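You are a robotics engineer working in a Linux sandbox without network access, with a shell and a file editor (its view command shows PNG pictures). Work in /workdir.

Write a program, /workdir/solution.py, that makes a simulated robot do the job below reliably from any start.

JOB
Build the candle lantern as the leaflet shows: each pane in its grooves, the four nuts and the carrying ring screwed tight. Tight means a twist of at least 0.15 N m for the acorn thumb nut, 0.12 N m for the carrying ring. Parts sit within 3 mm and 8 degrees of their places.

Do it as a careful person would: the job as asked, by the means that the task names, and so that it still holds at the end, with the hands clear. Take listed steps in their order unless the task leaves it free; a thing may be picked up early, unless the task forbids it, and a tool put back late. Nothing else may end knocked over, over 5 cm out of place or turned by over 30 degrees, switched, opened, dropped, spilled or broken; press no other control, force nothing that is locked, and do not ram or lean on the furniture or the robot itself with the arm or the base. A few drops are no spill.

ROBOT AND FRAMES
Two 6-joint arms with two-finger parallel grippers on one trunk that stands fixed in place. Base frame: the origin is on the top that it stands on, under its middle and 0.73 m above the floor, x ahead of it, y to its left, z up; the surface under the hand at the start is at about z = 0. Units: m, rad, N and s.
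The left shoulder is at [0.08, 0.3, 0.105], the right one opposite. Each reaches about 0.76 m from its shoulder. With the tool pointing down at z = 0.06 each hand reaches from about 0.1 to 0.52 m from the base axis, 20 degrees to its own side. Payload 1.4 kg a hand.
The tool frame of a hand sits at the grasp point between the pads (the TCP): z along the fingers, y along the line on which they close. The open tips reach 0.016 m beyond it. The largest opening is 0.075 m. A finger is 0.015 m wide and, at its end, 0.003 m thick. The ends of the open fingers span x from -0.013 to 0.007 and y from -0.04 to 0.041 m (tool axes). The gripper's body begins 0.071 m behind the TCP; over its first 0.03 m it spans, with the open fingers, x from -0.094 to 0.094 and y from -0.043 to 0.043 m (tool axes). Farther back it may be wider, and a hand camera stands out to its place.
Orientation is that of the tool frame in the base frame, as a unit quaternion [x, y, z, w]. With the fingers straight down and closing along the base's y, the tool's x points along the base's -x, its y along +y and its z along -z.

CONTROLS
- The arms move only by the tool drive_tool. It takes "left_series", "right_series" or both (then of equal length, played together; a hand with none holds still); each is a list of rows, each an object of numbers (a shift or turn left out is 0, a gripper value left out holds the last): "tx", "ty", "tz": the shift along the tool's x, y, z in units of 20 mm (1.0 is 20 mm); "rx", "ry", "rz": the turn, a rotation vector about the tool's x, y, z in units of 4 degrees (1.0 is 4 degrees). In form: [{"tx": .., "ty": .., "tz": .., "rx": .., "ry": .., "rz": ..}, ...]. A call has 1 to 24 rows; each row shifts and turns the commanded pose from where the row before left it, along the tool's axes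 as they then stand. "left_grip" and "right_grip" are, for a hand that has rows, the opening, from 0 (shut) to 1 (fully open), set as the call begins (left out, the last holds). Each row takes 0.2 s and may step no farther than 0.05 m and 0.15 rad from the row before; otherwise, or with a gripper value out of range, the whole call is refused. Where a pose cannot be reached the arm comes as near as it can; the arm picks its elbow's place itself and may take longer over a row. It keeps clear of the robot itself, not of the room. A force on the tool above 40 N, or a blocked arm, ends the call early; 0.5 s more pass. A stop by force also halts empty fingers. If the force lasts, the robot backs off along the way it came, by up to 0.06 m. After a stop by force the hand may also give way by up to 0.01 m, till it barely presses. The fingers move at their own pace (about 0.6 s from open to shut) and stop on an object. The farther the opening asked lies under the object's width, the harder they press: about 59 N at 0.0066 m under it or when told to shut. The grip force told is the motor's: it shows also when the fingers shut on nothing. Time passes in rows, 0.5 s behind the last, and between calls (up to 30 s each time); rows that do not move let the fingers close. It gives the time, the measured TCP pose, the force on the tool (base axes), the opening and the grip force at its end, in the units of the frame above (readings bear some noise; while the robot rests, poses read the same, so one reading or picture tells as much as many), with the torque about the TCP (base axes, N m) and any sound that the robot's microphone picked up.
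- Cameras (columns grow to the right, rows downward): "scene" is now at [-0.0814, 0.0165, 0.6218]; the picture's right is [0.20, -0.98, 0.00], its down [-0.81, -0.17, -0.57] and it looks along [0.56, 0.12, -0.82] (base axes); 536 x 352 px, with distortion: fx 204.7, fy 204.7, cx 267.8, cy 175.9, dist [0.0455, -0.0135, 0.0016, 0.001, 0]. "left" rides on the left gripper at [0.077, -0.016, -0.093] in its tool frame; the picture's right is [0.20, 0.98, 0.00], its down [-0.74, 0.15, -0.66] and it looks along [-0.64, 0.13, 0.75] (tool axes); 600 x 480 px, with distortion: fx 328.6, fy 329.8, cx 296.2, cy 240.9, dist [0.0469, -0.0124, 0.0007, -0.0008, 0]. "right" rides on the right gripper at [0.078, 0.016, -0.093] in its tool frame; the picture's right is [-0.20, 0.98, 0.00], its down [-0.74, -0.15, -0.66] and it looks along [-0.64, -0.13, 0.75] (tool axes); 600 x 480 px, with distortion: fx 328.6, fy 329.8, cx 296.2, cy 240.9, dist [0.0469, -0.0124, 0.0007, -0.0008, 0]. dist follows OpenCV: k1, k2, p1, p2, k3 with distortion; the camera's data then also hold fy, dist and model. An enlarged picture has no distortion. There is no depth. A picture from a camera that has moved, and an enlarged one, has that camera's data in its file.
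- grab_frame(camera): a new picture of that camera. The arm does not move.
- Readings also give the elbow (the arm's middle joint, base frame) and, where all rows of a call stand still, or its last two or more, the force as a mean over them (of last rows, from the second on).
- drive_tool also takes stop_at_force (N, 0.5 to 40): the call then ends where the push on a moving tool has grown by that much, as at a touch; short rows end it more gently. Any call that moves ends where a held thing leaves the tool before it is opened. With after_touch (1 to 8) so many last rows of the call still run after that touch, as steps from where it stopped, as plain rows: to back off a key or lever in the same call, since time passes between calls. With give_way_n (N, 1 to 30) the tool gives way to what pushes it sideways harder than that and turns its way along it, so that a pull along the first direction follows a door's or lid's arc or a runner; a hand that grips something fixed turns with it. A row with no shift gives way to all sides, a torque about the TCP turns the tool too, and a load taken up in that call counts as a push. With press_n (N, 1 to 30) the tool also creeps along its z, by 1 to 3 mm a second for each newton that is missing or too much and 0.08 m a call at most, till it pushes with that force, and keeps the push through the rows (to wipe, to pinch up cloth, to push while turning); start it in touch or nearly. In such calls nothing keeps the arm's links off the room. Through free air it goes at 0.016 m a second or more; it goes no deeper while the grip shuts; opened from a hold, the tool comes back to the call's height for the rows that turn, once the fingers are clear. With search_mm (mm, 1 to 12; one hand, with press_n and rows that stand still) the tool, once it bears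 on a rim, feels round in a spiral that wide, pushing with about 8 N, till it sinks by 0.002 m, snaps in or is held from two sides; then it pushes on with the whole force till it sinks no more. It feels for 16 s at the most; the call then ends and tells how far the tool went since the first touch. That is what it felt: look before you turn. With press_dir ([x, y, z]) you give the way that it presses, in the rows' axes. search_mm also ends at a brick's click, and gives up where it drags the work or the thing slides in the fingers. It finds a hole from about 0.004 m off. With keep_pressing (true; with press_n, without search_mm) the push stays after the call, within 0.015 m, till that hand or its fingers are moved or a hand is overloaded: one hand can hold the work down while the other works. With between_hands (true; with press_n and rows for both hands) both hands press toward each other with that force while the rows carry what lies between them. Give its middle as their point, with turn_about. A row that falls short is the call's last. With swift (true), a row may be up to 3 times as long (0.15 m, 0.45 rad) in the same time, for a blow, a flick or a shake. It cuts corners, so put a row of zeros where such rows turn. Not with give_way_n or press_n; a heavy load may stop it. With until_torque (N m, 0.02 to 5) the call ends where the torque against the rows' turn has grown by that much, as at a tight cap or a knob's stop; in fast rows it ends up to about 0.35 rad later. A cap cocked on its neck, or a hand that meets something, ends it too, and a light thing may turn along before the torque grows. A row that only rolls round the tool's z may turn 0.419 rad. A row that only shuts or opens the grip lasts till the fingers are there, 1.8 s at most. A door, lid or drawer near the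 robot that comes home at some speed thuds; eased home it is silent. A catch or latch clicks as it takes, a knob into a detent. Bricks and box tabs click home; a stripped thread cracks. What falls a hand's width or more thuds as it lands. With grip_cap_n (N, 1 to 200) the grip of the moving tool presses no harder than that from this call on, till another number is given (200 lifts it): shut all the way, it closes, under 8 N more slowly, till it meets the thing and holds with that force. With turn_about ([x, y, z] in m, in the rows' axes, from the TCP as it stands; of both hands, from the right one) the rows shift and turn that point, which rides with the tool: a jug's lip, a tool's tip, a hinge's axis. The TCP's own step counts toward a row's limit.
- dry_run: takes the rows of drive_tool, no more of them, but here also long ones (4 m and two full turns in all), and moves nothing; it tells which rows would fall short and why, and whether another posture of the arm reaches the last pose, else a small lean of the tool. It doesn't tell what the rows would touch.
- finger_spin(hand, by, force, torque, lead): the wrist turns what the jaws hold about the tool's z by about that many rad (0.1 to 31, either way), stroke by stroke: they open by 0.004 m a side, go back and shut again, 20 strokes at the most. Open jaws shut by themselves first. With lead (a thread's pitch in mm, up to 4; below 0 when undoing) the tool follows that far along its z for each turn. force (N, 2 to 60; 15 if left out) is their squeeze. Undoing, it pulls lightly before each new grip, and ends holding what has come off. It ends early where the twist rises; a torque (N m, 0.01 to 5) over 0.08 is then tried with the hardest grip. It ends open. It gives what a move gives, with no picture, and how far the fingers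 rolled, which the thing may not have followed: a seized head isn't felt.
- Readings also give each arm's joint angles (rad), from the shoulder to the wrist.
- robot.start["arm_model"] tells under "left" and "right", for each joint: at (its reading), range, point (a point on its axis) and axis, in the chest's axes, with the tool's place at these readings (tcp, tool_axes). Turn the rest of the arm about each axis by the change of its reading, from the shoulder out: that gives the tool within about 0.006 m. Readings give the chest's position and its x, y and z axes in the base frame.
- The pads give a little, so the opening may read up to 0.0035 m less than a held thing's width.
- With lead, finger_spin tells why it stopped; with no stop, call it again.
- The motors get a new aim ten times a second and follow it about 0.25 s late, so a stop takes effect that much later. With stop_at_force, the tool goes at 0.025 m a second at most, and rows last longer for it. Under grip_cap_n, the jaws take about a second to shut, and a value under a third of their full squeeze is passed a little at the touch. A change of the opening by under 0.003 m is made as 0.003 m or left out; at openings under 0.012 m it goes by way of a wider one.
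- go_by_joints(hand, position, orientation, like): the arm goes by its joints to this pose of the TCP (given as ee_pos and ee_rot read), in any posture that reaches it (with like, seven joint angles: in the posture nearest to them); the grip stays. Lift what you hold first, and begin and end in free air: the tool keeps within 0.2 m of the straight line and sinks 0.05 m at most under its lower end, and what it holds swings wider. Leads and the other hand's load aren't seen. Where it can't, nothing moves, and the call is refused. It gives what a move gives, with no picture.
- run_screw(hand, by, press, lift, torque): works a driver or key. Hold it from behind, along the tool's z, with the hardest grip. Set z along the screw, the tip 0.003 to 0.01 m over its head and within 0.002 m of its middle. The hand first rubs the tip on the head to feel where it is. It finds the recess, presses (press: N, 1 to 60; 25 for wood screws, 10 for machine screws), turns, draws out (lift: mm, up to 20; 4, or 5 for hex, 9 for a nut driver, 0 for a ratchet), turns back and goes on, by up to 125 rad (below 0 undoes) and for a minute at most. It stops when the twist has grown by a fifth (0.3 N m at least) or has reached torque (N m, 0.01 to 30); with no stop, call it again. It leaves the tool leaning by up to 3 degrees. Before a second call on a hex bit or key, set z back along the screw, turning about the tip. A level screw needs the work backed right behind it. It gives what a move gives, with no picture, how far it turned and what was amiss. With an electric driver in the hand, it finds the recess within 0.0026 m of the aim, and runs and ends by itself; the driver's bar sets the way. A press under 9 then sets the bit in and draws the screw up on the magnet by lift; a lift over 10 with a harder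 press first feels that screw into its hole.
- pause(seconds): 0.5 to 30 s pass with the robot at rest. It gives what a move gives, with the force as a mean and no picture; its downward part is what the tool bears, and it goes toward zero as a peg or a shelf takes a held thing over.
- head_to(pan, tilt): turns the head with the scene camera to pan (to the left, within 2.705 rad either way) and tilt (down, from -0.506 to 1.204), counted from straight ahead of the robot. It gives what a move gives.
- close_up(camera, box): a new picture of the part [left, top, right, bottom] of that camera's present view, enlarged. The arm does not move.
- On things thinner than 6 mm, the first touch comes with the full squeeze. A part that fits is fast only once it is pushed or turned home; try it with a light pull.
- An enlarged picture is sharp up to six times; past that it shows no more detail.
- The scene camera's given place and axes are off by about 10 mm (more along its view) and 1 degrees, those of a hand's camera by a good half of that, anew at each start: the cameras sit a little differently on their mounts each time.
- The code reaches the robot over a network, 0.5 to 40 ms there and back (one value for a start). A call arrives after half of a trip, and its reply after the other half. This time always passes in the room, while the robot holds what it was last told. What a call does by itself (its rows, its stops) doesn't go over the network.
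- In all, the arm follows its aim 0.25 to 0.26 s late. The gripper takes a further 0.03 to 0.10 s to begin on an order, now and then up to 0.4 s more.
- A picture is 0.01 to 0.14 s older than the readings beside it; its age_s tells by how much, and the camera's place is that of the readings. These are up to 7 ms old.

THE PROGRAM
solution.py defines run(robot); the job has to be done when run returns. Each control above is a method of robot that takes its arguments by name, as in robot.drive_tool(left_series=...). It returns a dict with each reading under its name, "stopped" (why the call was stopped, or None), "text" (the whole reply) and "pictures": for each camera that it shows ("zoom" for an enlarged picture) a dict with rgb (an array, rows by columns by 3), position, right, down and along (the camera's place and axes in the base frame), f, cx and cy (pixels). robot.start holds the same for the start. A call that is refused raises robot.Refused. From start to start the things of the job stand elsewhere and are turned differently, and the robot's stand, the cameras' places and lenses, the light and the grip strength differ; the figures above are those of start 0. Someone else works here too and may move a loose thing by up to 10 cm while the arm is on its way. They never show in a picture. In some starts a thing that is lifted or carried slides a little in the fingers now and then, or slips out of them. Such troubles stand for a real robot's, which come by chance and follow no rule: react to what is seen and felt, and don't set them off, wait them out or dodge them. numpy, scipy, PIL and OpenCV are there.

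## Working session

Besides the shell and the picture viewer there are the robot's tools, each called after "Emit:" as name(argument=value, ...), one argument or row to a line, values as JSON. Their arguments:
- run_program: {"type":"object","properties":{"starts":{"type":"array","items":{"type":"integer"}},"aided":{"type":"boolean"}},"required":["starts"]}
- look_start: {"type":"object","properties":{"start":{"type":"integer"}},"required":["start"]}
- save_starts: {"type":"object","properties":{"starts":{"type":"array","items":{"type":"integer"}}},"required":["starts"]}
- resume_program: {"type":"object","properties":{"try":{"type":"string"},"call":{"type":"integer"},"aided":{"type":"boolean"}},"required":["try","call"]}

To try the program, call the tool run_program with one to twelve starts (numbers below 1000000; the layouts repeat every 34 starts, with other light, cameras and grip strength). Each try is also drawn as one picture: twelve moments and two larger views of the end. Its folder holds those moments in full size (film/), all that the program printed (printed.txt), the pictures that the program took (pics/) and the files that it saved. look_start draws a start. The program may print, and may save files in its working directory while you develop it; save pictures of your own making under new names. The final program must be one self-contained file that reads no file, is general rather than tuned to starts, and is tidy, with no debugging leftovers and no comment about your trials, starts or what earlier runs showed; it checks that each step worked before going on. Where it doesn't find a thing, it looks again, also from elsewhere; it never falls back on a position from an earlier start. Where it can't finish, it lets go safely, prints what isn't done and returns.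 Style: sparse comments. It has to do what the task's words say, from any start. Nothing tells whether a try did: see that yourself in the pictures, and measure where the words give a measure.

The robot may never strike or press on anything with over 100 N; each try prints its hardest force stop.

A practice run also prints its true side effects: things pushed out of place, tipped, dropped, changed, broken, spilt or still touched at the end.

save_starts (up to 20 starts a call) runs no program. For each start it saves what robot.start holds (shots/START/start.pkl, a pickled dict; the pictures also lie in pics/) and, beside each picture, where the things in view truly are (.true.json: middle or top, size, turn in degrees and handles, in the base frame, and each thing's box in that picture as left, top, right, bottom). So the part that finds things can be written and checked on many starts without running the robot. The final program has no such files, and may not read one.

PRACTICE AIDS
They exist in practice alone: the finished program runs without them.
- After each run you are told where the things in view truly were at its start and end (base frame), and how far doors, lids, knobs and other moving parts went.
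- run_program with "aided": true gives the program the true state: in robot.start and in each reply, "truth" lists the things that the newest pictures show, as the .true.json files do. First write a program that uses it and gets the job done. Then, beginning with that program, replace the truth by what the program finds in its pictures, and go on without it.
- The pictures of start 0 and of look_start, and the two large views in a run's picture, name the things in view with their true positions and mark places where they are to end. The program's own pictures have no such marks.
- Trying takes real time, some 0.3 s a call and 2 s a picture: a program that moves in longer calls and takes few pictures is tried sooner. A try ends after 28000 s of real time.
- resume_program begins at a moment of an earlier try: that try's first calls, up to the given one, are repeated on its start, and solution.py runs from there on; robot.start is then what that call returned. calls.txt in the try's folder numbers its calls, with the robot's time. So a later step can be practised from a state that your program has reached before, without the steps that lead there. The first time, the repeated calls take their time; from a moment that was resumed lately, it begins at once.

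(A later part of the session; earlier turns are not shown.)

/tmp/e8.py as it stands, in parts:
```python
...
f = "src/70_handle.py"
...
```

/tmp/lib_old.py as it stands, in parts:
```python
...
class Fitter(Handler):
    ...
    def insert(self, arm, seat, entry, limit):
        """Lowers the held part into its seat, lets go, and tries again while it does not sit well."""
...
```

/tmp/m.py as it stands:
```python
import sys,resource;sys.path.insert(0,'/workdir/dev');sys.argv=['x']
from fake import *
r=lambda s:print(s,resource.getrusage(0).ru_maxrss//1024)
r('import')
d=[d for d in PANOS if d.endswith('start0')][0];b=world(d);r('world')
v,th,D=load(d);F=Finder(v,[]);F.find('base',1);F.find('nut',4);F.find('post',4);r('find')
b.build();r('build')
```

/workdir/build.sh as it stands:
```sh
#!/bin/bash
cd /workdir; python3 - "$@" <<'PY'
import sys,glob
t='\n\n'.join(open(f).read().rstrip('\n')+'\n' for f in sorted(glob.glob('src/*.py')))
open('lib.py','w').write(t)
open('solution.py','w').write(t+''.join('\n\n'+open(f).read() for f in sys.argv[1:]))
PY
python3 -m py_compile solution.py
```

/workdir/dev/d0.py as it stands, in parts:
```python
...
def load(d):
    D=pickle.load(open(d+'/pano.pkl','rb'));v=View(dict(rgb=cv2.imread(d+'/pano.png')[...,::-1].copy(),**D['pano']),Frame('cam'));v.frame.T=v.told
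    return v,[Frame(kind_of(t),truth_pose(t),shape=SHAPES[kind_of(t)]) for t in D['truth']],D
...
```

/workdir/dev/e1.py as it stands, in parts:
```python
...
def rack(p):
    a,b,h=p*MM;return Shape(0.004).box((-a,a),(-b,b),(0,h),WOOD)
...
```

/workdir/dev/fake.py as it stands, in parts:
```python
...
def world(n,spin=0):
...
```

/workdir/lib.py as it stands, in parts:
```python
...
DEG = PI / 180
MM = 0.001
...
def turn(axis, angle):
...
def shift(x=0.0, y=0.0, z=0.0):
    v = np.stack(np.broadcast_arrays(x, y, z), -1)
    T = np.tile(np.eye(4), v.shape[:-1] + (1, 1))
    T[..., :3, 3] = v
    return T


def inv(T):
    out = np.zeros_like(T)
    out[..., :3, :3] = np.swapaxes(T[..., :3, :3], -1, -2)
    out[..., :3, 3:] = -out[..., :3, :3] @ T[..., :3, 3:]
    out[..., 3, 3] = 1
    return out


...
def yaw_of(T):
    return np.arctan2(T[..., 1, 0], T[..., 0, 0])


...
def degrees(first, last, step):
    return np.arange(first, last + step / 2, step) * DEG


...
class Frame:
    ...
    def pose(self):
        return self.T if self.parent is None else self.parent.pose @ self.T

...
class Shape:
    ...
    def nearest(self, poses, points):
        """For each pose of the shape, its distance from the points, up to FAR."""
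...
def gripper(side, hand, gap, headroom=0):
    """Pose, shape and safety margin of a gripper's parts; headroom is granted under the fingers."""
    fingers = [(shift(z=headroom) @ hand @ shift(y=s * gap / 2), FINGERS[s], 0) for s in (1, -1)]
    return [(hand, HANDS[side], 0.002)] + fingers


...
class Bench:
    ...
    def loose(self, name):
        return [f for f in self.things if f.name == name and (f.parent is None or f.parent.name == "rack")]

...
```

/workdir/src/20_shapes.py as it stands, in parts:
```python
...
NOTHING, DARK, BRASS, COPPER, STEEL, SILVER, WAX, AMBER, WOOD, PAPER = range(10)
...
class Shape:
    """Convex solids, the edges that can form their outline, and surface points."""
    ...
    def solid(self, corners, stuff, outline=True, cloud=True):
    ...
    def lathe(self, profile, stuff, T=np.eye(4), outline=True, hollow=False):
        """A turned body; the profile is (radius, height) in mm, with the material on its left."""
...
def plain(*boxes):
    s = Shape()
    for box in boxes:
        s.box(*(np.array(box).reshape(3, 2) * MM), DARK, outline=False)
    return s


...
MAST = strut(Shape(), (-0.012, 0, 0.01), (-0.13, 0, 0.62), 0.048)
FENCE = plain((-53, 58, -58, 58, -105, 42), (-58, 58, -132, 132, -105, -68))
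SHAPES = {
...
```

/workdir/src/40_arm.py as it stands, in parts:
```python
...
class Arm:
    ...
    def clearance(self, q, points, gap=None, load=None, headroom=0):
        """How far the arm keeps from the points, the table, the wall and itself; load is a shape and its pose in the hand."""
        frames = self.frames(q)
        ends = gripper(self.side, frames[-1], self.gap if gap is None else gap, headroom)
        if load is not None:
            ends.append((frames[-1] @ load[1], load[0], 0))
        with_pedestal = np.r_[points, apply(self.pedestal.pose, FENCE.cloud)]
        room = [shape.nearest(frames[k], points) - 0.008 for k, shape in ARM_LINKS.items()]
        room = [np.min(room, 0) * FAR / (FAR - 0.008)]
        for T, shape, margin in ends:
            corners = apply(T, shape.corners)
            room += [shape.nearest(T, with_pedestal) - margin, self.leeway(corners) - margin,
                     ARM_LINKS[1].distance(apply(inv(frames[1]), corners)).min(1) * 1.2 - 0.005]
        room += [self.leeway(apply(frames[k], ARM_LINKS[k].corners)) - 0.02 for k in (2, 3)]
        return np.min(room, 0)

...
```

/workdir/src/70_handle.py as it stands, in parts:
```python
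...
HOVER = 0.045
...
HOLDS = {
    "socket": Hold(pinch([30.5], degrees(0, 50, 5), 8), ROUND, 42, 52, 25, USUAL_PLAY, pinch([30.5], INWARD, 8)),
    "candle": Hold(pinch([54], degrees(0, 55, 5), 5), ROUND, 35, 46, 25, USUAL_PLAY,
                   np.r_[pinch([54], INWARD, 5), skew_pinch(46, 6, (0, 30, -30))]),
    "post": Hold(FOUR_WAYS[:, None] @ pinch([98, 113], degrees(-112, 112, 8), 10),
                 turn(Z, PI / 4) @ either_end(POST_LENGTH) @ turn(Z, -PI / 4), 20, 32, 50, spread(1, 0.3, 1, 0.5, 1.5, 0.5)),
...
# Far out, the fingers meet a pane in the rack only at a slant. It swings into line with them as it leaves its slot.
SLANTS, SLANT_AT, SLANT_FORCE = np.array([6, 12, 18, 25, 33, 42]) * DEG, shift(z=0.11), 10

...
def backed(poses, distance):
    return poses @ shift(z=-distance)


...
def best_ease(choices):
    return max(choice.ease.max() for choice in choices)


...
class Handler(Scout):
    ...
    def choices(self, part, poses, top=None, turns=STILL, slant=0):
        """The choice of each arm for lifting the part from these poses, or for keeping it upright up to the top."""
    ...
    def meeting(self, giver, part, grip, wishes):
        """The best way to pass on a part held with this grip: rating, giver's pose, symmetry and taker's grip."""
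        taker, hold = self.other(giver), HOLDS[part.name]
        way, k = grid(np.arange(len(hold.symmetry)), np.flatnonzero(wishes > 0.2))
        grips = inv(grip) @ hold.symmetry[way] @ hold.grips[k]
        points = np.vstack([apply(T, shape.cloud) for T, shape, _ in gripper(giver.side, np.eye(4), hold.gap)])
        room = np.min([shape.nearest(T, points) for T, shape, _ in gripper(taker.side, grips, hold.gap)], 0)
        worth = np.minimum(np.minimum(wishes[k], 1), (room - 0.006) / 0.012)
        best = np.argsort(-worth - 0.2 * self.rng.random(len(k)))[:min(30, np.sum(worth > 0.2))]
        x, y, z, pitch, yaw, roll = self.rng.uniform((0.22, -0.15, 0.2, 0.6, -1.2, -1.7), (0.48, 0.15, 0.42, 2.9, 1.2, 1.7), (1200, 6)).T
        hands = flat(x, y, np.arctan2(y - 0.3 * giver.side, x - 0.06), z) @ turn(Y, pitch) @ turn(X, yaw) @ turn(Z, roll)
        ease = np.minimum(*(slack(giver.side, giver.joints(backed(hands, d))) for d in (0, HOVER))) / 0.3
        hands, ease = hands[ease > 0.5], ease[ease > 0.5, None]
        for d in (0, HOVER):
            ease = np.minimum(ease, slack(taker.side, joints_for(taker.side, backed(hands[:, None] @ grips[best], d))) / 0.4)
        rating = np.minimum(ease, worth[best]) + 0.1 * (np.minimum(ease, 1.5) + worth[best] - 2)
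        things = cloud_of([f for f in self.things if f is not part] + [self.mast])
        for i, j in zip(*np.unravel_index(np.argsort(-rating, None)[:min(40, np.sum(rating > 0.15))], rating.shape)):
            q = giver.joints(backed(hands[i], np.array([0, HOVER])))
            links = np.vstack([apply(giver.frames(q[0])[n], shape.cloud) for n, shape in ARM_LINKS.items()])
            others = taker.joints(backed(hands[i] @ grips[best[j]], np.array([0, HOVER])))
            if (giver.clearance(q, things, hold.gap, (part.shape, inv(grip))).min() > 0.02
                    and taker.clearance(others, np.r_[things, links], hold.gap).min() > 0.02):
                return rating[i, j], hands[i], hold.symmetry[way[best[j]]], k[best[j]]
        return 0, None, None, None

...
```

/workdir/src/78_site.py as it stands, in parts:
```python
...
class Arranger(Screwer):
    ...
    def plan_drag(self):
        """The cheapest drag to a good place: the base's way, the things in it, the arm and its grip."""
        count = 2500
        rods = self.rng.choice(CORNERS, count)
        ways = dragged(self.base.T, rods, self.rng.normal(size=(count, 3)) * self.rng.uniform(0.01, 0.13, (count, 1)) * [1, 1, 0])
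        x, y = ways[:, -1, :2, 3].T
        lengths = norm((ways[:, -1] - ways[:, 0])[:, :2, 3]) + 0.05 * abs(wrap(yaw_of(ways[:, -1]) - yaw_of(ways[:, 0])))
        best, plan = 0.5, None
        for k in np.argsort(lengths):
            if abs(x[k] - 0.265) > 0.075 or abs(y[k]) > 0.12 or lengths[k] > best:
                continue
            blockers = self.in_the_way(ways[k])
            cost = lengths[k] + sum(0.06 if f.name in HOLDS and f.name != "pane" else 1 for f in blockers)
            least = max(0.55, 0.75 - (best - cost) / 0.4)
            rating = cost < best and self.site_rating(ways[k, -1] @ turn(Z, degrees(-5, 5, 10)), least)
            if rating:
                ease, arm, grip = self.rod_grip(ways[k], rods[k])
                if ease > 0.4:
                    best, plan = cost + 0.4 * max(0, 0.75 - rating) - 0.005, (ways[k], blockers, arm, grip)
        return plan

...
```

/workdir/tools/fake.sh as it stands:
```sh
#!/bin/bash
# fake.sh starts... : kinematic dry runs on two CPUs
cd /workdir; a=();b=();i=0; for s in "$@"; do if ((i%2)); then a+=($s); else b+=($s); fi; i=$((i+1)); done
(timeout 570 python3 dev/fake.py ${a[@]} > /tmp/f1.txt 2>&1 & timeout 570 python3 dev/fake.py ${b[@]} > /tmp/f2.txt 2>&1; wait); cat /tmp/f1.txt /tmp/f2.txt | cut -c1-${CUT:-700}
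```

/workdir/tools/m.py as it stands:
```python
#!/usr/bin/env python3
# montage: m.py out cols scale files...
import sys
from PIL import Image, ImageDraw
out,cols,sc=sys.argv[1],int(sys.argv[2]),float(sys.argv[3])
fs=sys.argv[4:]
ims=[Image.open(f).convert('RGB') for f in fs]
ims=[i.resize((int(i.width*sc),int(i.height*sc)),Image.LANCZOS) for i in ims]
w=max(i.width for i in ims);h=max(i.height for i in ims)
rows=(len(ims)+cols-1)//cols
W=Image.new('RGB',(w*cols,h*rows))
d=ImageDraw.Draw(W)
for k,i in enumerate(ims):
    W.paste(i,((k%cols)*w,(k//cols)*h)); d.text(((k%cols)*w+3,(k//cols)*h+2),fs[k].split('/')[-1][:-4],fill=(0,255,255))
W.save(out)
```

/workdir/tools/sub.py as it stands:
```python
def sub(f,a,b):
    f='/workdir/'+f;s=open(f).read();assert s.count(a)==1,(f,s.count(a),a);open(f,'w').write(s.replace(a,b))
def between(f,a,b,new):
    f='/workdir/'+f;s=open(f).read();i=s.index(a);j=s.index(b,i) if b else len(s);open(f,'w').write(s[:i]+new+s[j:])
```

```bash
cd /workdir; python3 - <<'E'
import sys; sys.path.insert(0,'tools')
from sub import *
sub('src/20_shapes.py','FENCE = plain((-53, 58, -58, 58, -105, 42), (-58, 58, -132, 132, -105, -68))',
'''FENCE = Shape().lathe([(62, -105), (62, 10), (45, 30), (0, 30)], DARK).solid(
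    [(i * x, j * y, z) for i, j in itertools.product((MM, -MM), repeat=2) for x, y in ((43, 94), (18, 119))
     for z in (-0.105, -0.052)], DARK)''')
sub('src/40_arm.py','.min(1) * 1.2 - 0.005]','.min(1) * 1.1 - 0.002]')
E
./build.sh; cat dev/fake.py; TOUR=1 T=200 W=1 CUT=900 tools/fake.sh 29 31
```

```text
"""Kinematic dry run of the whole program with perfect sight."""
from lay import *
import lib,time,sys,os,traceback
VERB=os.environ.get('V');OUT=[]
def log(*a,**k):
    if a[0]=='TROUBLE' and sum('!!' in o for o in OUT)>1:raise SystemError(a[1])
    if VERB and a[0] not in('settle','miss','peck','stroke','slot','at grip'):print(*[round(float(x),2) if isinstance(x,(float,np.floating)) else x for x in a])
    if a[0]=='plan':OUT.append('%s%s%.1f'%(a[1][:2],a[3][0].upper(),a[2]))
    if a[0]=='passes':OUT[-1]+='>%.1f'%a[1]
    if a[0]=='relocate':OUT.append('(mv %s %.1f)'%(a[1],a[2]))
    if a[0]=='drag':OUT.append('(drag %d,%d)'%(1000*norm(a[1]-B[0].base.T[:2,3]),wrap(a[2]*DEG-yaw_of(B[0].base.T))/DEG))
    if a[0]=='gripped' and a[4]:OUT.append('/%d'%round(a[4]))
    if a[0]=='site':OUT.append('site%.2f'%a[1])
    if a[0]=='strokes':OUT.append('s%d'%a[3])
    if a[0]=='TROUBLE':OUT.append('!!'+str(a[1]))
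lib.log=log;lib.mmdeg=lambda x:np.r_[x[:3]*1000,x[3:]/DEG];B=[None]
class Robot:
    Refused=KeyError
    def __init__(s,n):s.start=pickle.load(open(f'/workdir/shots/{n}/start.pkl','rb'));s.t=0;s.turned={}
def send(arm,path,gap=None,**o):
    b=B[0];b.robot.t+=.5+.2*len(path);arm.aim=np.array(path[-1]);arm.update(arm.aim)
    if slack(arm.side,np.array(path)).min()<-.02:OUT.append('!!slack%.2f'%slack(arm.side,np.array(path)).min())
    if len(path)>1 and norm(path[0]-path[-1])>1e-6:
        P=cloud_of(b.other(arm).bodies+[b.mast]);c=arm.clearance(np.array(path),P).min()
        near=apply(arm.hand.pose,[0,0,.005]);P=cloud_of([f for f in b.things if f is not arm.load]);fr=arm.frames(np.array(path))
        c2=min(HANDS[arm.side].nearest(fr[-1],P).min(),*[sh.nearest(fr[k],P).min() for k,sh in ARM_LINKS.items()])
        st=[f.name for f in traceback.extract_stack()]
        if (c<-.001 or c2<.002) and 'drag' not in st:OUT.append('<%s %s>'%('.'.join(st[-5:-2]),limits(b,arm,np.array(path),arm.gap,[],0,True)))
    if gap is not None:
        if gap==0:
            p=apply(arm.hand.pose,[0,0,.005]);f=min(b.things,key=lambda f:norm(cloud_of([f])-p).min()-.02*(f.name in('ring','nut','socket','candle')))
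            gap=.0055 if f.name=='base' else float(np.min(HOLDS[f.name].width)) if f.name in HOLDS else 0
        arm.squeeze=10*(gap<=arm.gap);arm.gap=gap
        for finger,side in zip(arm.fingers,(1,-1)):finger.T=shift(y=side*gap/2)
Arm.send=send
_sw=Strokes.swing
def swing(s,angle,pace,press=0,**o):
    if o and s.turned>2*PI*1.8:s.turned=2*PI*6;return 'torque'
    return _sw(s,angle,pace,press,**o)
Strokes.swing=swing
def inspect(b,arm,doubt,limit):
    if not b.watching and limit<.0005:b.watching=b.watch(b.other(arm),arm.load.pose[:3,3],np.cross([0,0,1],unit(arm.hand.pose[:3,1])))
    return True
def grooves(b,post):
    m=apply(post.pose,post.shape.core);b.watch(b.left if m[Y]>0 else b.right,m,post.pose[:3,Z],.7);post.T=post.T@FOUR_WAYS[b.rng.integers(4)];post.shape=SHAPES['grooved post']
Builder.locate=lambda *a:None;Builder.inspect=inspect;Builder.sits=lambda *a:True;Builder.find_grooves=grooves
Builder.survey=lambda b:[b.park(a) for a in b.arms]
def limits(b,arm,q,gap,ignore,headroom=.008,other=False):
    frames=arm.frames(q);R={}
    for name,points in [(f.name,cloud_of([f])) for f in b.things+[b.mast]+b.other(arm).bodies*other if f not in ignore and f is not arm.load]+[('fence',apply(a.pedestal.pose,FENCE.cloud)) for a in b.arms]:
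        for k,shape in ARM_LINKS.items():
            if name!='fence':R['L%d-'%k+name]=min(R.get('L%d-'%k+name,1),((shape.nearest(frames[k],points)-.008)*FAR/(FAR-.008)).min())
        for n,(T,shape,m) in zip('hff',gripper(arm.side,frames[-1],gap,headroom)):R[n+'-'+name]=min(R.get(n+'-'+name,1),(shape.nearest(T,points)-m).min())
    for n,(T,shape,m) in zip('hff',gripper(arm.side,frames[-1],gap,headroom)):
        c=apply(T,shape.corners);R[n+'-table']=c[...,2].min()-m;R[n+'-self']=ARM_LINKS[1].distance(apply(inv(frames[1]),c)).min()
    return ' '.join('%s%+d'%(k,round(v*1000)) for k,v in R.items() if v<.007)
def why(b,part,poses,top=HOVER,turns=STILL):
    W=tool_ways(part.name,poses,top,turns);W=W[HOLDS[part.name].allows(W,top==HOVER)]
    for arm in b.arms:
        q=arm.joints(W);c=comfort(arm.side,q);e=b.ease(arm,W,HOLDS[part.name].gap,[part]);ks=np.flatnonzero(c>.2);ks=ks[np.argsort(-e[ks])]
        print('   ',arm.name,len(ks),*['| e%.2f c%.2f t%d h%d %s'%(e[k],c[k],np.arccos(-W[k,0,2,2])/DEG,np.arctan2(W[k,0,1,2],W[k,0,0,2])/DEG,limits(b,arm,q[k],HOLDS[part.name].gap,[part])) for k in ks[np.unique(np.int32(np.array([0,.1,.5])*len(ks)))[:len(ks)]]])
_f=Builder.fetch
def fetch(b,part,seats,top,turns=STILL):
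    try:return _f(b,part,seats,top,turns)
    except Trouble as t:
        if os.environ.get('W') and 'cannot be' in str(t):
            print(t,'part',part.pose[:2,3].round(2),round(yaw_of(part.pose)/DEG),'base',b.base.T[:2,3].round(2),round(yaw_of(b.base.T)/DEG),'seat',(b.base.pose@seats[0])[:2,3].round(2))
            why(b,part,part.pose@HOLDS[part.name].symmetry);why(b,part,b.base.pose@seats,top,turns);raise SystemError
        raise
Builder.fetch=fetch
_r=Bench.route
def route(b,arm,goal,gap):
    p=_r(b,arm,goal,gap)
    if p is None and os.environ.get('W'):print('NO ROUTE',OUT[-1],arm.name,arm.q.round(2),goal.round(2),limits(b,arm,arm.q[None],gap,[],0,True),'/',limits(b,arm,goal[None],gap,[],0,True),arm.frames(goal)[-1][:3,2:].T.round(2).ravel())
    return p
Bench.route=route
def world(n,spin=0):
    W=pickle.load(open('/workdir/dev/worlds.pkl','rb'))[int(n)];b=B[0]=Builder(Robot(n))
    for a in b.arms:a.update(b.parking(a));a.aim=a.q;a.wall=W['wall']
    b.things=[Frame(k,T,shape=SHAPES[k]) for k,T in W['things']]+[Frame('leaflet',T,shape=Shape().solid(c,PAPER,outline=False)) for T,c in W['leaflet']]
    b.base=b.loose('base')[0];b.base.T=b.base.T@turn(Z,spin*DEG)
    for p in b.loose('pane'):p.attach(b.loose('rack')[0])
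    for k,c in COUNTS.items():
        if len(b.loose(k))<c:
            f=Frame(k,shape=SHAPES[k]);f.T=shift(*b.rng.choice(b.free_spots(f)));b.things.append(f)
    OUT.clear()
    return b
Builder.regain=lambda *a:None;Builder.examine=lambda *a:None
if __name__=='__main__':
  for n in sys.argv[1:]:
    b=world(n,float(os.environ.get('SPIN',0)));t0=time.process_time()
    if os.environ.get('TOUR'):OUT.append('tour %d %d'%tuple(len(b.tour(a,[b.base]+b.loose('roof'),9)) for a in b.arms))
    import signal;signal.signal(signal.SIGALRM,lambda *a:1/0);signal.alarm(int(os.environ.get('T',100)))
    try:b.build()
    except SystemError:pass
    except Exception:OUT.append(traceback.format_exc()[-int(os.environ.get('TB',160)):])
    print(n,' '.join(OUT),'sim %ds cpu %ds'%(b.robot.t,time.process_time()-t0),flush=True)
31 tour 9 9 site0.00 (drag 114,18) (mv nut 1.0) (mv ring 1.0) (mv candle 0.5) site0.89 soL0.4 caL0.0 (mv candle 1.1) caR1.1 site0.89 poL0.0>0.7 poL0.0>0.7 poL0.3>0.7 poL0.0>0.5 paR0.9 paR0.8 paR0.4 paL0.0>0.6 /6 roL1.1 nuL1.1 s145 nuL1.1 s140 nuR1.1 s140 nuR1.1 s140 riL1.1 s115 sim 1319s cpu 38s
29 tour 9 9 site0.00 (drag 17,-1) (mv nut 1.0) (mv nut 0.9) site0.41 (drag 0,0) (mv nut 0.9) site0.40 (drag 0,0) (mv nut 0.9) site0.39 soL0.7 caL1.1 site0.39 (mv nut 0.9) poL0.0>0.9 poL0.4>0.9 poL0.0>0.5 <hand_over.glide.follow f-post+6 h-right hand-4> <reach.park.travel f-post+2 h-right hand-1> poL0.0>0.4 paR0.9 paR0.7 paR0.7 paR0.3 roL1.1 nuR1.1 s144 nuL1.1 s144 nuL1.1 s145 nuL0.8 s130 riL1.1 s109 sim 1290s cpu 45s
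```

```bash
cd /workdir; python3 - <<'E'
import sys; sys.path.insert(0,'tools')
from sub import *
sub('src/78_site.py','turn(Z, degrees(-5, 5, 10))','turn(Z, degrees(-5, 5, 5))')
sub('src/70_handle.py','''        room = np.min([shape.nearest(T, points) for T, shape, _ in gripper(taker.side, grips, hold.gap)], 0)
''','''        ways = [grips] + [T for d in (HOVER / 2, HOVER) for T in (backed(grips, d), shift(z=d) @ grips)]
        room = np.min([shape.nearest(T, points) for hands in ways for T, shape, _ in gripper(taker.side, hands, hold.gap)], 0)
''')
E
./build.sh; cat > dev/k1.py <<'E'
from fake import *
for n in sys.argv[1:]:
    b=world(n);rack=b.loose('rack')[0];hold=HOLDS['pane'];out=[]
    b.things=[f for f in b.things if f.name in('rack','pane','leaflet')]
    for p in b.loose('pane'):
        E=[best_ease(b.choices(p,p.pose@hold.symmetry))]
        for s in SLANTS:
            if E[-1]>.33:break
            leans=SLANT_AT@turn(X,np.array([s,-s]))@inv(SLANT_AT)
            E.append(best_ease(b.choices(p,(p.pose@hold.symmetry[:,None]@leans).reshape(-1,4,4),slant=s)))
        out.append('%.2f'%E[0] if len(E)==1 else '%.2f/%d:%.2f'%(E[0],round(SLANTS[len(E)-2]/DEG),E[-1]))
    print(n,rack.pose[:2,3].round(2),round(yaw_of(rack.pose)/DEG),*out,flush=True)
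E
(python3 dev/k1.py $(seq 0 16) > /tmp/k1 & python3 dev/k1.py $(seq 17 33) > /tmp/k2; wait); cat /tmp/k1 /tmp/k2
```

```text
0 [ 0.24 -0.14] -105 1.52 1.15 1.15 1.52
1 [ 0.38 -0.28] -86 0.59 0.52 0.71 0.64
2 [ 0.32 -0.3 ] -92 0.86 0.40 0.55 0.75
3 [ 0.43 -0.37] -88 0.99 0.70 0.76 0.65
4 [ 0.21 -0.41] -111 0.54 0.54 0.65 0.73
5 [ 0.38 -0.35] 104 1.15 1.00 0.94 1.48
6 [ 0.32 -0.39] 98 1.25 1.05 0.97 1.34
7 [ 0.33 -0.51] 91 1.50 1.15 1.09 1.52
8 [ 0.3  -0.37] -82 1.10 0.81 1.00 1.16
9 [ 0.33 -0.41] 97 1.35 1.05 0.99 1.46
10 [ 0.43 -0.31] -129 1.52 1.09 1.12 1.51
11 [ 0.22 -0.42] 120 1.49 1.15 1.12 1.27
12 [ 0.27 -0.41] -91 0.98 0.68 0.85 1.13
13 [ 0.37 -0.44] -98 1.09 0.75 0.87 0.80
14 [ 0.29 -0.37] -77 1.11 0.99 1.05 1.28
15 [ 0.27 -0.43] 66 0.74 0.65 0.54 0.63
16 [ 0.38 -0.14] 104 1.49 0.73 0.79 1.52
17 [ 0.45 -0.47] -94 1.44 0.76 0.76 0.77
18 [ 0.39 -0.27] 85 0.77 0.73 0.61 0.85
19 [ 0.31 -0.43] 105 1.51 1.15 1.09 1.52
20 [ 0.39 -0.39] -103 0.72 0.59 0.72 0.50
21 [ 0.27 -0.26] 104 1.35 0.78 0.59 1.30
22 [ 0.22 -0.46] 122 1.51 1.20 1.17 1.52
23 [ 0.38 -0.39] -65 1.52 1.09 1.15 1.50
24 [ 0.64 -0.29] -79 0.00/6:0.36 0.00/33:0.41 0.00/42:0.00 0.00/42:0.00
25 [ 0.45 -0.28] 97 0.00/6:0.51 0.57 0.40 0.76
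26 [ 0.34 -0.41] -77 1.52 1.04 1.10 1.50
27 [ 0.21 -0.03] -146 1.51 1.52 1.52 1.52
28 [ 0.29 -0.3 ] -82 0.97 0.72 0.57 0.68
29 [ 0.44 -0.28] -99 0.90 0.72 0.76 0.53
30 [ 0.38 -0.37] -90 0.86 0.53 0.66 0.79
31 [ 0.48 -0.19] -91 0.90 0.77 0.67 0.00/6:0.55
32 [ 0.33 -0.41] -73 1.51 1.50 1.50 1.50
33 [ 0.4  -0.33] -85 0.72 0.74 0.72 0.50
```

View /workdir/runs/046_start25/film.png

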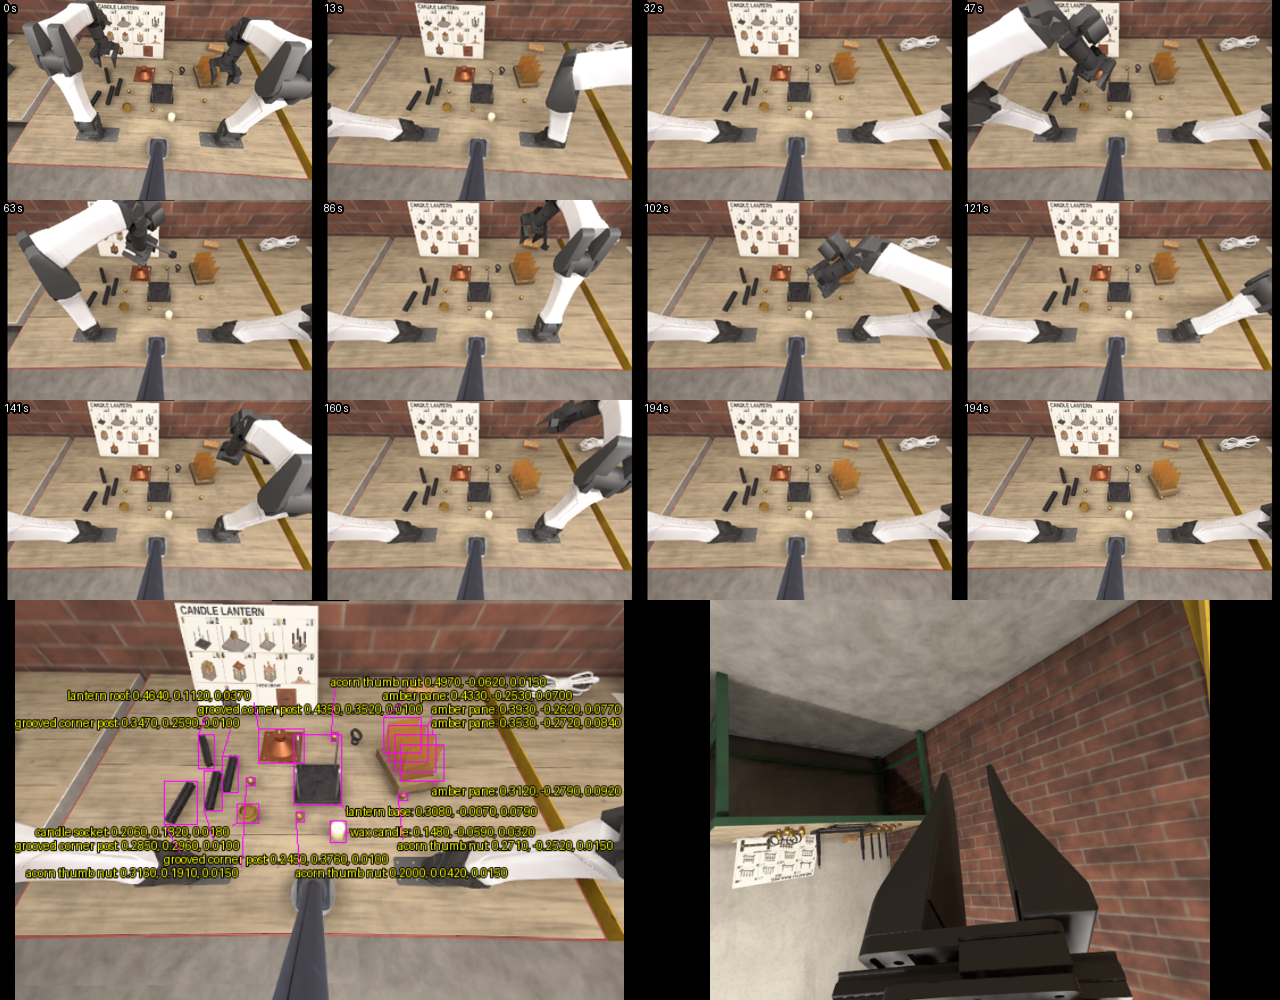

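```bash
cd /workdir; ls shots/28 shots/28/pics; python3 tools/m.py /tmp/a.png 2 1.6 shots/27/pics/000_scene.png shots/28/pics/000_scene.png shots/28/pics/000_right.png shots/24/pics/000_scene.png; python3 - <<'E'
import json,glob
for n in(27,28):
    seen={}
    for f in glob.glob(f'/workdir/shots/{n}/pics/*.true.json'):
        d=json.load(open(f))
        for t in (d if isinstance(d,list) else d['things']):
            seen[str({k:v for k,v in t.items() if k not in('box',)})]=1
    for k in sorted(seen):print(n,k[:170])
E
```

```text
shots/28:
pics
start.pkl

shots/28/pics:
000_left.json
000_left.png
000_left.true.json
000_right.json
000_right.png
000_right.true.json
000_scene.json
000_scene.png
000_scene.true.json
27 {'name': 'acorn thumb nut', 'centre': [0.282, 0.063, 0.015], 'size': [0.022, 0.022, 0.029], 'yaw': 61.0, 'tilt': 0, 'foot_top_z': [0.0, 0.029]}
27 {'name': 'acorn thumb nut', 'centre': [0.29, 0.243, 0.015], 'size': [0.022, 0.022, 0.029], 'yaw': 128.0, 'tilt': 0, 'foot_top_z': [0.0, 0.029]}
27 {'name': 'acorn thumb nut', 'centre': [0.309, -0.14, 0.015], 'size': [0.022, 0.022, 0.029], 'yaw': 124.0, 'tilt': 0, 'foot_top_z': [0.0, 0.029]}
27 {'name': 'acorn thumb nut', 'centre': [0.531, 0.225, 0.015], 'size': [0.022, 0.022, 0.029], 'yaw': 41.0, 'tilt': 0, 'foot_top_z': [0.0, 0.029]}
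27 {'name': 'amber pane', 'centre': [0.176, 0.026, 0.067], 'size': [0.093, 0.003, 0.123], 'yaw': -146.0, 'tilt': 3, 'foot_top_z': [0.006, 0.129]}
27 {'name': 'amber pane', 'centre': [0.202, -0.013, 0.067], 'size': [0.093, 0.003, 0.123], 'yaw': -146.0, 'tilt': 3, 'foot_top_z': [0.006, 0.129]}
27 {'name': 'amber pane', 'centre': [0.223, -0.044, 0.067], 'size': [0.093, 0.003, 0.123], 'yaw': -146.0, 'tilt': 3, 'foot_top_z': [0.006, 0.129]}
27 {'name': 'amber pane', 'centre': [0.246, -0.078, 0.067], 'size': [0.093, 0.003, 0.123], 'yaw': -146.0, 'tilt': 3, 'foot_top_z': [0.006, 0.129]}
27 {'name': 'candle socket', 'centre': [0.676, 0.304, 0.018], 'size': [0.054, 0.054, 0.036], 'yaw': 45.0, 'tilt': 0, 'foot_top_z': [0.0, 0.036]}
27 {'name': 'grooved corner post', 'centre': [0.462, 0.294, 0.01], 'size': [0.02, 0.02, 0.125], 'yaw': -121.0, 'tilt': 90, 'foot_top_z': [0.0, 0.02]}
27 {'name': 'grooved corner post', 'centre': [0.537, 0.358, 0.01], 'size': [0.02, 0.02, 0.125], 'yaw': -108.0, 'tilt': 90, 'foot_top_z': [0.0, 0.02]}
27 {'name': 'grooved corner post', 'centre': [0.6, 0.215, 0.01], 'size': [0.02, 0.02, 0.125], 'yaw': -134.0, 'tilt': 90, 'foot_top_z': [0.0, 0.02]}
27 {'name': 'grooved corner post', 'centre': [0.656, 0.465, 0.01], 'size': [0.02, 0.02, 0.125], 'yaw': -162.0, 'tilt': 90, 'foot_top_z': [0.0, 0.02]}
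27 {'name': 'lantern base', 'centre': [0.083, 0.12, 0.079], 'size': [0.132, 0.132, 0.157], 'yaw': -64.0, 'tilt': 0, 'foot_top_z': [0.0, 0.157]}
27 {'name': 'lantern roof', 'centre': [0.519, 0.079, 0.037], 'size': [0.132, 0.132, 0.073], 'yaw': 38.0, 'tilt': 0, 'foot_top_z': [0.0, 0.073]}
27 {'name': 'wax candle', 'centre': [0.36, -0.087, 0.032], 'size': [0.035, 0.035, 0.064], 'yaw': 164.0, 'tilt': 0, 'foot_top_z': [0.0, 0.064]}
28 {'name': 'acorn thumb nut', 'centre': [0.124, -0.021, 0.015], 'size': [0.022, 0.022, 0.029], 'yaw': 150.0, 'tilt': 0, 'foot_top_z': [0.0, 0.029]}
28 {'name': 'acorn thumb nut', 'centre': [0.288, -0.148, 0.015], 'size': [0.022, 0.022, 0.029], 'yaw': -179.0, 'tilt': 0, 'foot_top_z': [0.0, 0.029]}
28 {'name': 'acorn thumb nut', 'centre': [0.397, -0.006, 0.015], 'size': [0.022, 0.022, 0.029], 'yaw': -38.0, 'tilt': 0, 'foot_top_z': [0.0, 0.029]}
28 {'name': 'acorn thumb nut', 'centre': [0.398, 0.125, 0.015], 'size': [0.022, 0.022, 0.029], 'yaw': 34.0, 'tilt': 0, 'foot_top_z': [0.0, 0.029]}
28 {'name': 'amber pane', 'centre': [0.19, -0.304, 0.024], 'size': [0.093, 0.003, 0.123], 'yaw': -92.0, 'tilt': 110, 'foot_top_z': [0.0, 0.049]}
28 {'name': 'amber pane', 'centre': [0.269, -0.299, 0.067], 'size': [0.093, 0.003, 0.123], 'yaw': -83.0, 'tilt': 5, 'foot_top_z': [0.006, 0.129]}
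28 {'name': 'amber pane', 'centre': [0.32, -0.294, 0.067], 'size': [0.093, 0.003, 0.123], 'yaw': -83.0, 'tilt': 5, 'foot_top_z': [0.006, 0.129]}
28 {'name': 'amber pane', 'centre': [0.354, -0.287, 0.067], 'size': [0.093, 0.003, 0.123], 'yaw': -83.0, 'tilt': 3, 'foot_top_z': [0.006, 0.129]}
28 {'name': 'candle socket', 'centre': [0.224, 0.145, 0.018], 'size': [0.054, 0.054, 0.036], 'yaw': -57.0, 'tilt': 0, 'foot_top_z': [0.0, 0.036]}
28 {'name': 'grooved corner post', 'centre': [0.261, 0.44, 0.01], 'size': [0.02, 0.02, 0.125], 'yaw': -117.0, 'tilt': 90, 'foot_top_z': [0.0, 0.02]}
28 {'name': 'grooved corner post', 'centre': [0.272, 0.232, 0.01], 'size': [0.02, 0.02, 0.125], 'yaw': -67.0, 'tilt': 90, 'foot_top_z': [0.0, 0.02]}
28 {'name': 'grooved corner post', 'centre': [0.338, 0.316, 0.01], 'size': [0.02, 0.02, 0.125], 'yaw': -85.0, 'tilt': 90, 'foot_top_z': [0.0, 0.02]}
28 {'name': 'grooved corner post', 'centre': [0.389, 0.359, 0.01], 'size': [0.02, 0.02, 0.125], 'yaw': -93.0, 'tilt': 90, 'foot_top_z': [0.0, 0.02]}
28 {'name': 'lantern base', 'centre': [0.298, 0.003, 0.079], 'size': [0.132, 0.132, 0.157], 'yaw': -91.0, 'tilt': 0, 'foot_top_z': [0.0, 0.157]}
28 {'name': 'lantern roof', 'centre': [0.511, -0.1, 0.037], 'size': [0.132, 0.132, 0.073], 'yaw': -73.0, 'tilt': 0, 'foot_top_z': [0.0, 0.073]}
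28 {'name': 'wax candle', 'centre': [0.468, 0.131, 0.032], 'size': [0.035, 0.035, 0.064], 'yaw': 38.0, 'tilt': 0, 'foot_top_z': [0.0, 0.064]}
```

View /tmp/a.png

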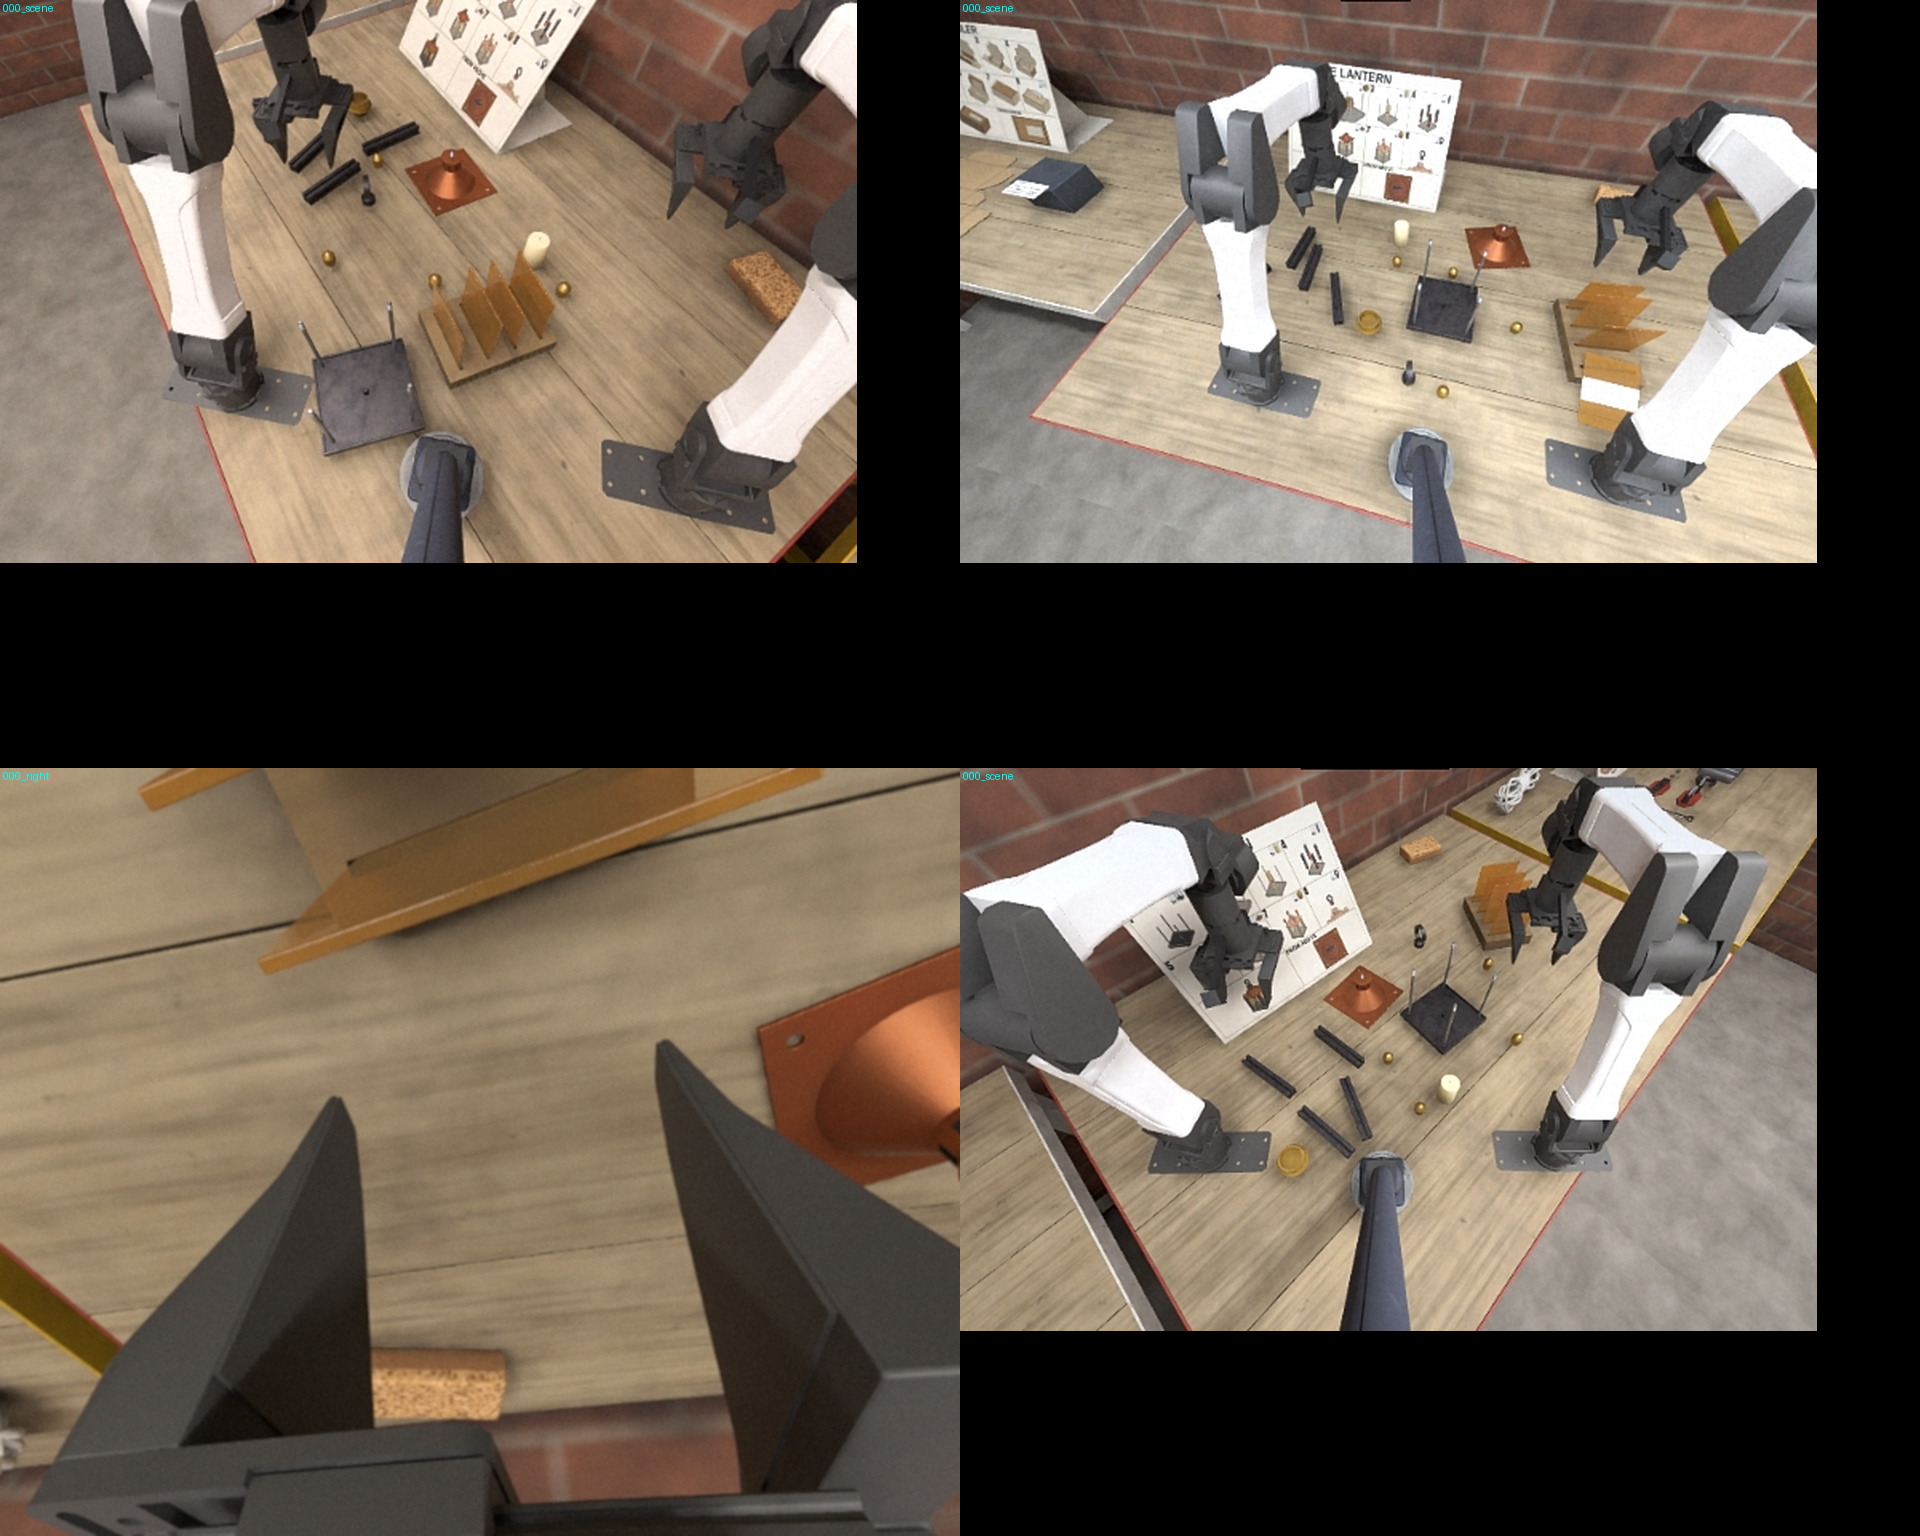

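```bash
cd /workdir; sed -i 's/np.array(\[6, 12, 18, 25, 33, 42\]) \* DEG/degrees(6, 12, 6)/' src/70_handle.py; ./build.sh; TOUR=1 T=150 W=1 CUT=600 tools/fake.sh 20 21 25 29 30 32 33 4 10 15
```

```text
21 tour 9 9 site0.00 (drag 55,39) (mv nut 1.0) (mv nut 1.0) (mv ring 0.6) site0.77 soL0.8 caL1.1 site0.77 (mv ring 0.6) poL0.0>1.0 poL0.0>0.7 poL0.5 poL0.0>0.7 paL0.6 paL0.9 paR0.4 paL0.0>0.8 roR1.1 nuR1.1 s140 nuL1.1 s125 nuR0.9 s140 nuR0.9 s140 riR0.3 <approach.glide.follow f-fence-2> s109 sim 1258s cpu 54s
29 tour 9 9 site0.00 (drag 11,8) (mv nut 0.9) site0.80 soL0.8 caL1.1 site0.80 (mv nut 0.9) poL0.0>0.9 poL0.4>0.7 poL0.0>0.5 poL0.0>0.4 paR0.9 paR0.7 paR0.7 paR0.3 roL1.1 nuR1.1 s144 nuL1.1 s144 nuR0.9 s140 nuL0.8 s130 riL1.1 s109 sim 1214s cpu 46s
32 tour 9 9 site0.86 soL0.8 caL1.1 site0.86 poR0.4>0.9 poL0.0>1.0 poL0.0>0.4 poL0.0>0.3 paR1.1 paR0.9 paL0.0>1.0 paL0.0>1.0 roR1.1 nuR1.1 s140 nuL1.1 s140 nuR1.1 s125 nuL0.5 s120 riR1.1 s109 sim 1298s cpu 27s
4 tour 9 9 site0.54 (drag 22,16) site0.89 soR0.8 caR1.1 site0.89 poL0.0>0.8 poL0.0>1.0 poL0.0>0.6 poL0.0>0.9 paR0.7 paR0.5 paL0.0>0.6 paL0.0>0.5 roL1.1 nuR1.1 s144 nuR1.1 s140 nuL1.1 s130 nuR0.9 s140 riL1.1 s114 sim 1231s cpu 36s
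15 tour 9 9 site0.00 (drag 59,5) (mv ring 1.0) site0.82 soR0.7 caR1.1 site0.82 poL0.0>0.9 poL0.0>0.7 poL0.0>0.7 poL0.0>0.8 paR0.7 paR0.4 paL0.0>0.6 paL0.0>0.6 roL1.1 nuR1.1 s144 nuL1.1 s135 nuR0.9 s140 nuR0.9 s139 riR1.1 s109 sim 1301s cpu 45s
20 tour 9 9 site0.66 soL0.8 caR1.1 site0.66 poL0.7 poL0.0>0.9 poL0.6 poL0.0>0.9 paR0.7 paR0.7 paL0.0>0.6 paL0.0>0.5 roL1.1 nuL1.1 s144 nuL0.9 s145 nuR1.1 s140 nuL0.9 s135 riL1.1 s114 sim 1172s cpu 35s
25 tour 9 9 site1.00 soL0.8 caR1.1 site1.00 (mv nut 1.0) poL0.0>1.0 poL0.0>0.7 poL0.1>0.7 poL0.7 paR0.8 paR0.5 paR0.3 /6 paL0.0>0.5 roL1.1 nuL1.1 s145 nuR1.1 s145 nuL1.1 s130 nuR1.1 s135 riR0.6 s109 sim 1219s cpu 38s
30 tour 9 9 site0.99 soR0.8 caL1.1 site0.99 (mv post 0.9) poL0.4>0.8 poL0.0>0.9 poL0.0>0.9 poL0.0>0.5 paR0.9 paR0.8 paL0.0>0.7 paL0.0>0.7 roL1.1 nuR1.1 s140 nuR1.1 s140 nuL1.1 s140 nuL0.5 s140 riL1.1 s109 sim 1171s cpu 34s
33 tour 9 9 site0.83 soL0.8 caL1.1 site0.83 poL0.0>0.8 poL0.0>0.9 poL0.0>0.7 poL0.0>0.4 paR0.8 paR0.7 paR0.6 paL0.0>0.5 roL1.1 nuR1.1 s144 nuR1.1 s140 nuL1.1 s144 nuL1.1 s135 riR1.1 s110 sim 1212s cpu 35s
10 tour 9 9 site0.76 soL0.8 caR1.1 site0.76 (mv nut 0.5) (mv nut 1.0) poL0.0>1.0 poL0.8 poL0.0>0.8 poL0.0>0.7 paR1.1 paR1.1 paL0.0>0.8 paL0.0>0.5 roL1.1 nuL1.1 s144 nuR1.1 s144 nuR1.1 s140 nuR0.4 s134 riR1.1 s109 sim 1201s cpu 38s
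```

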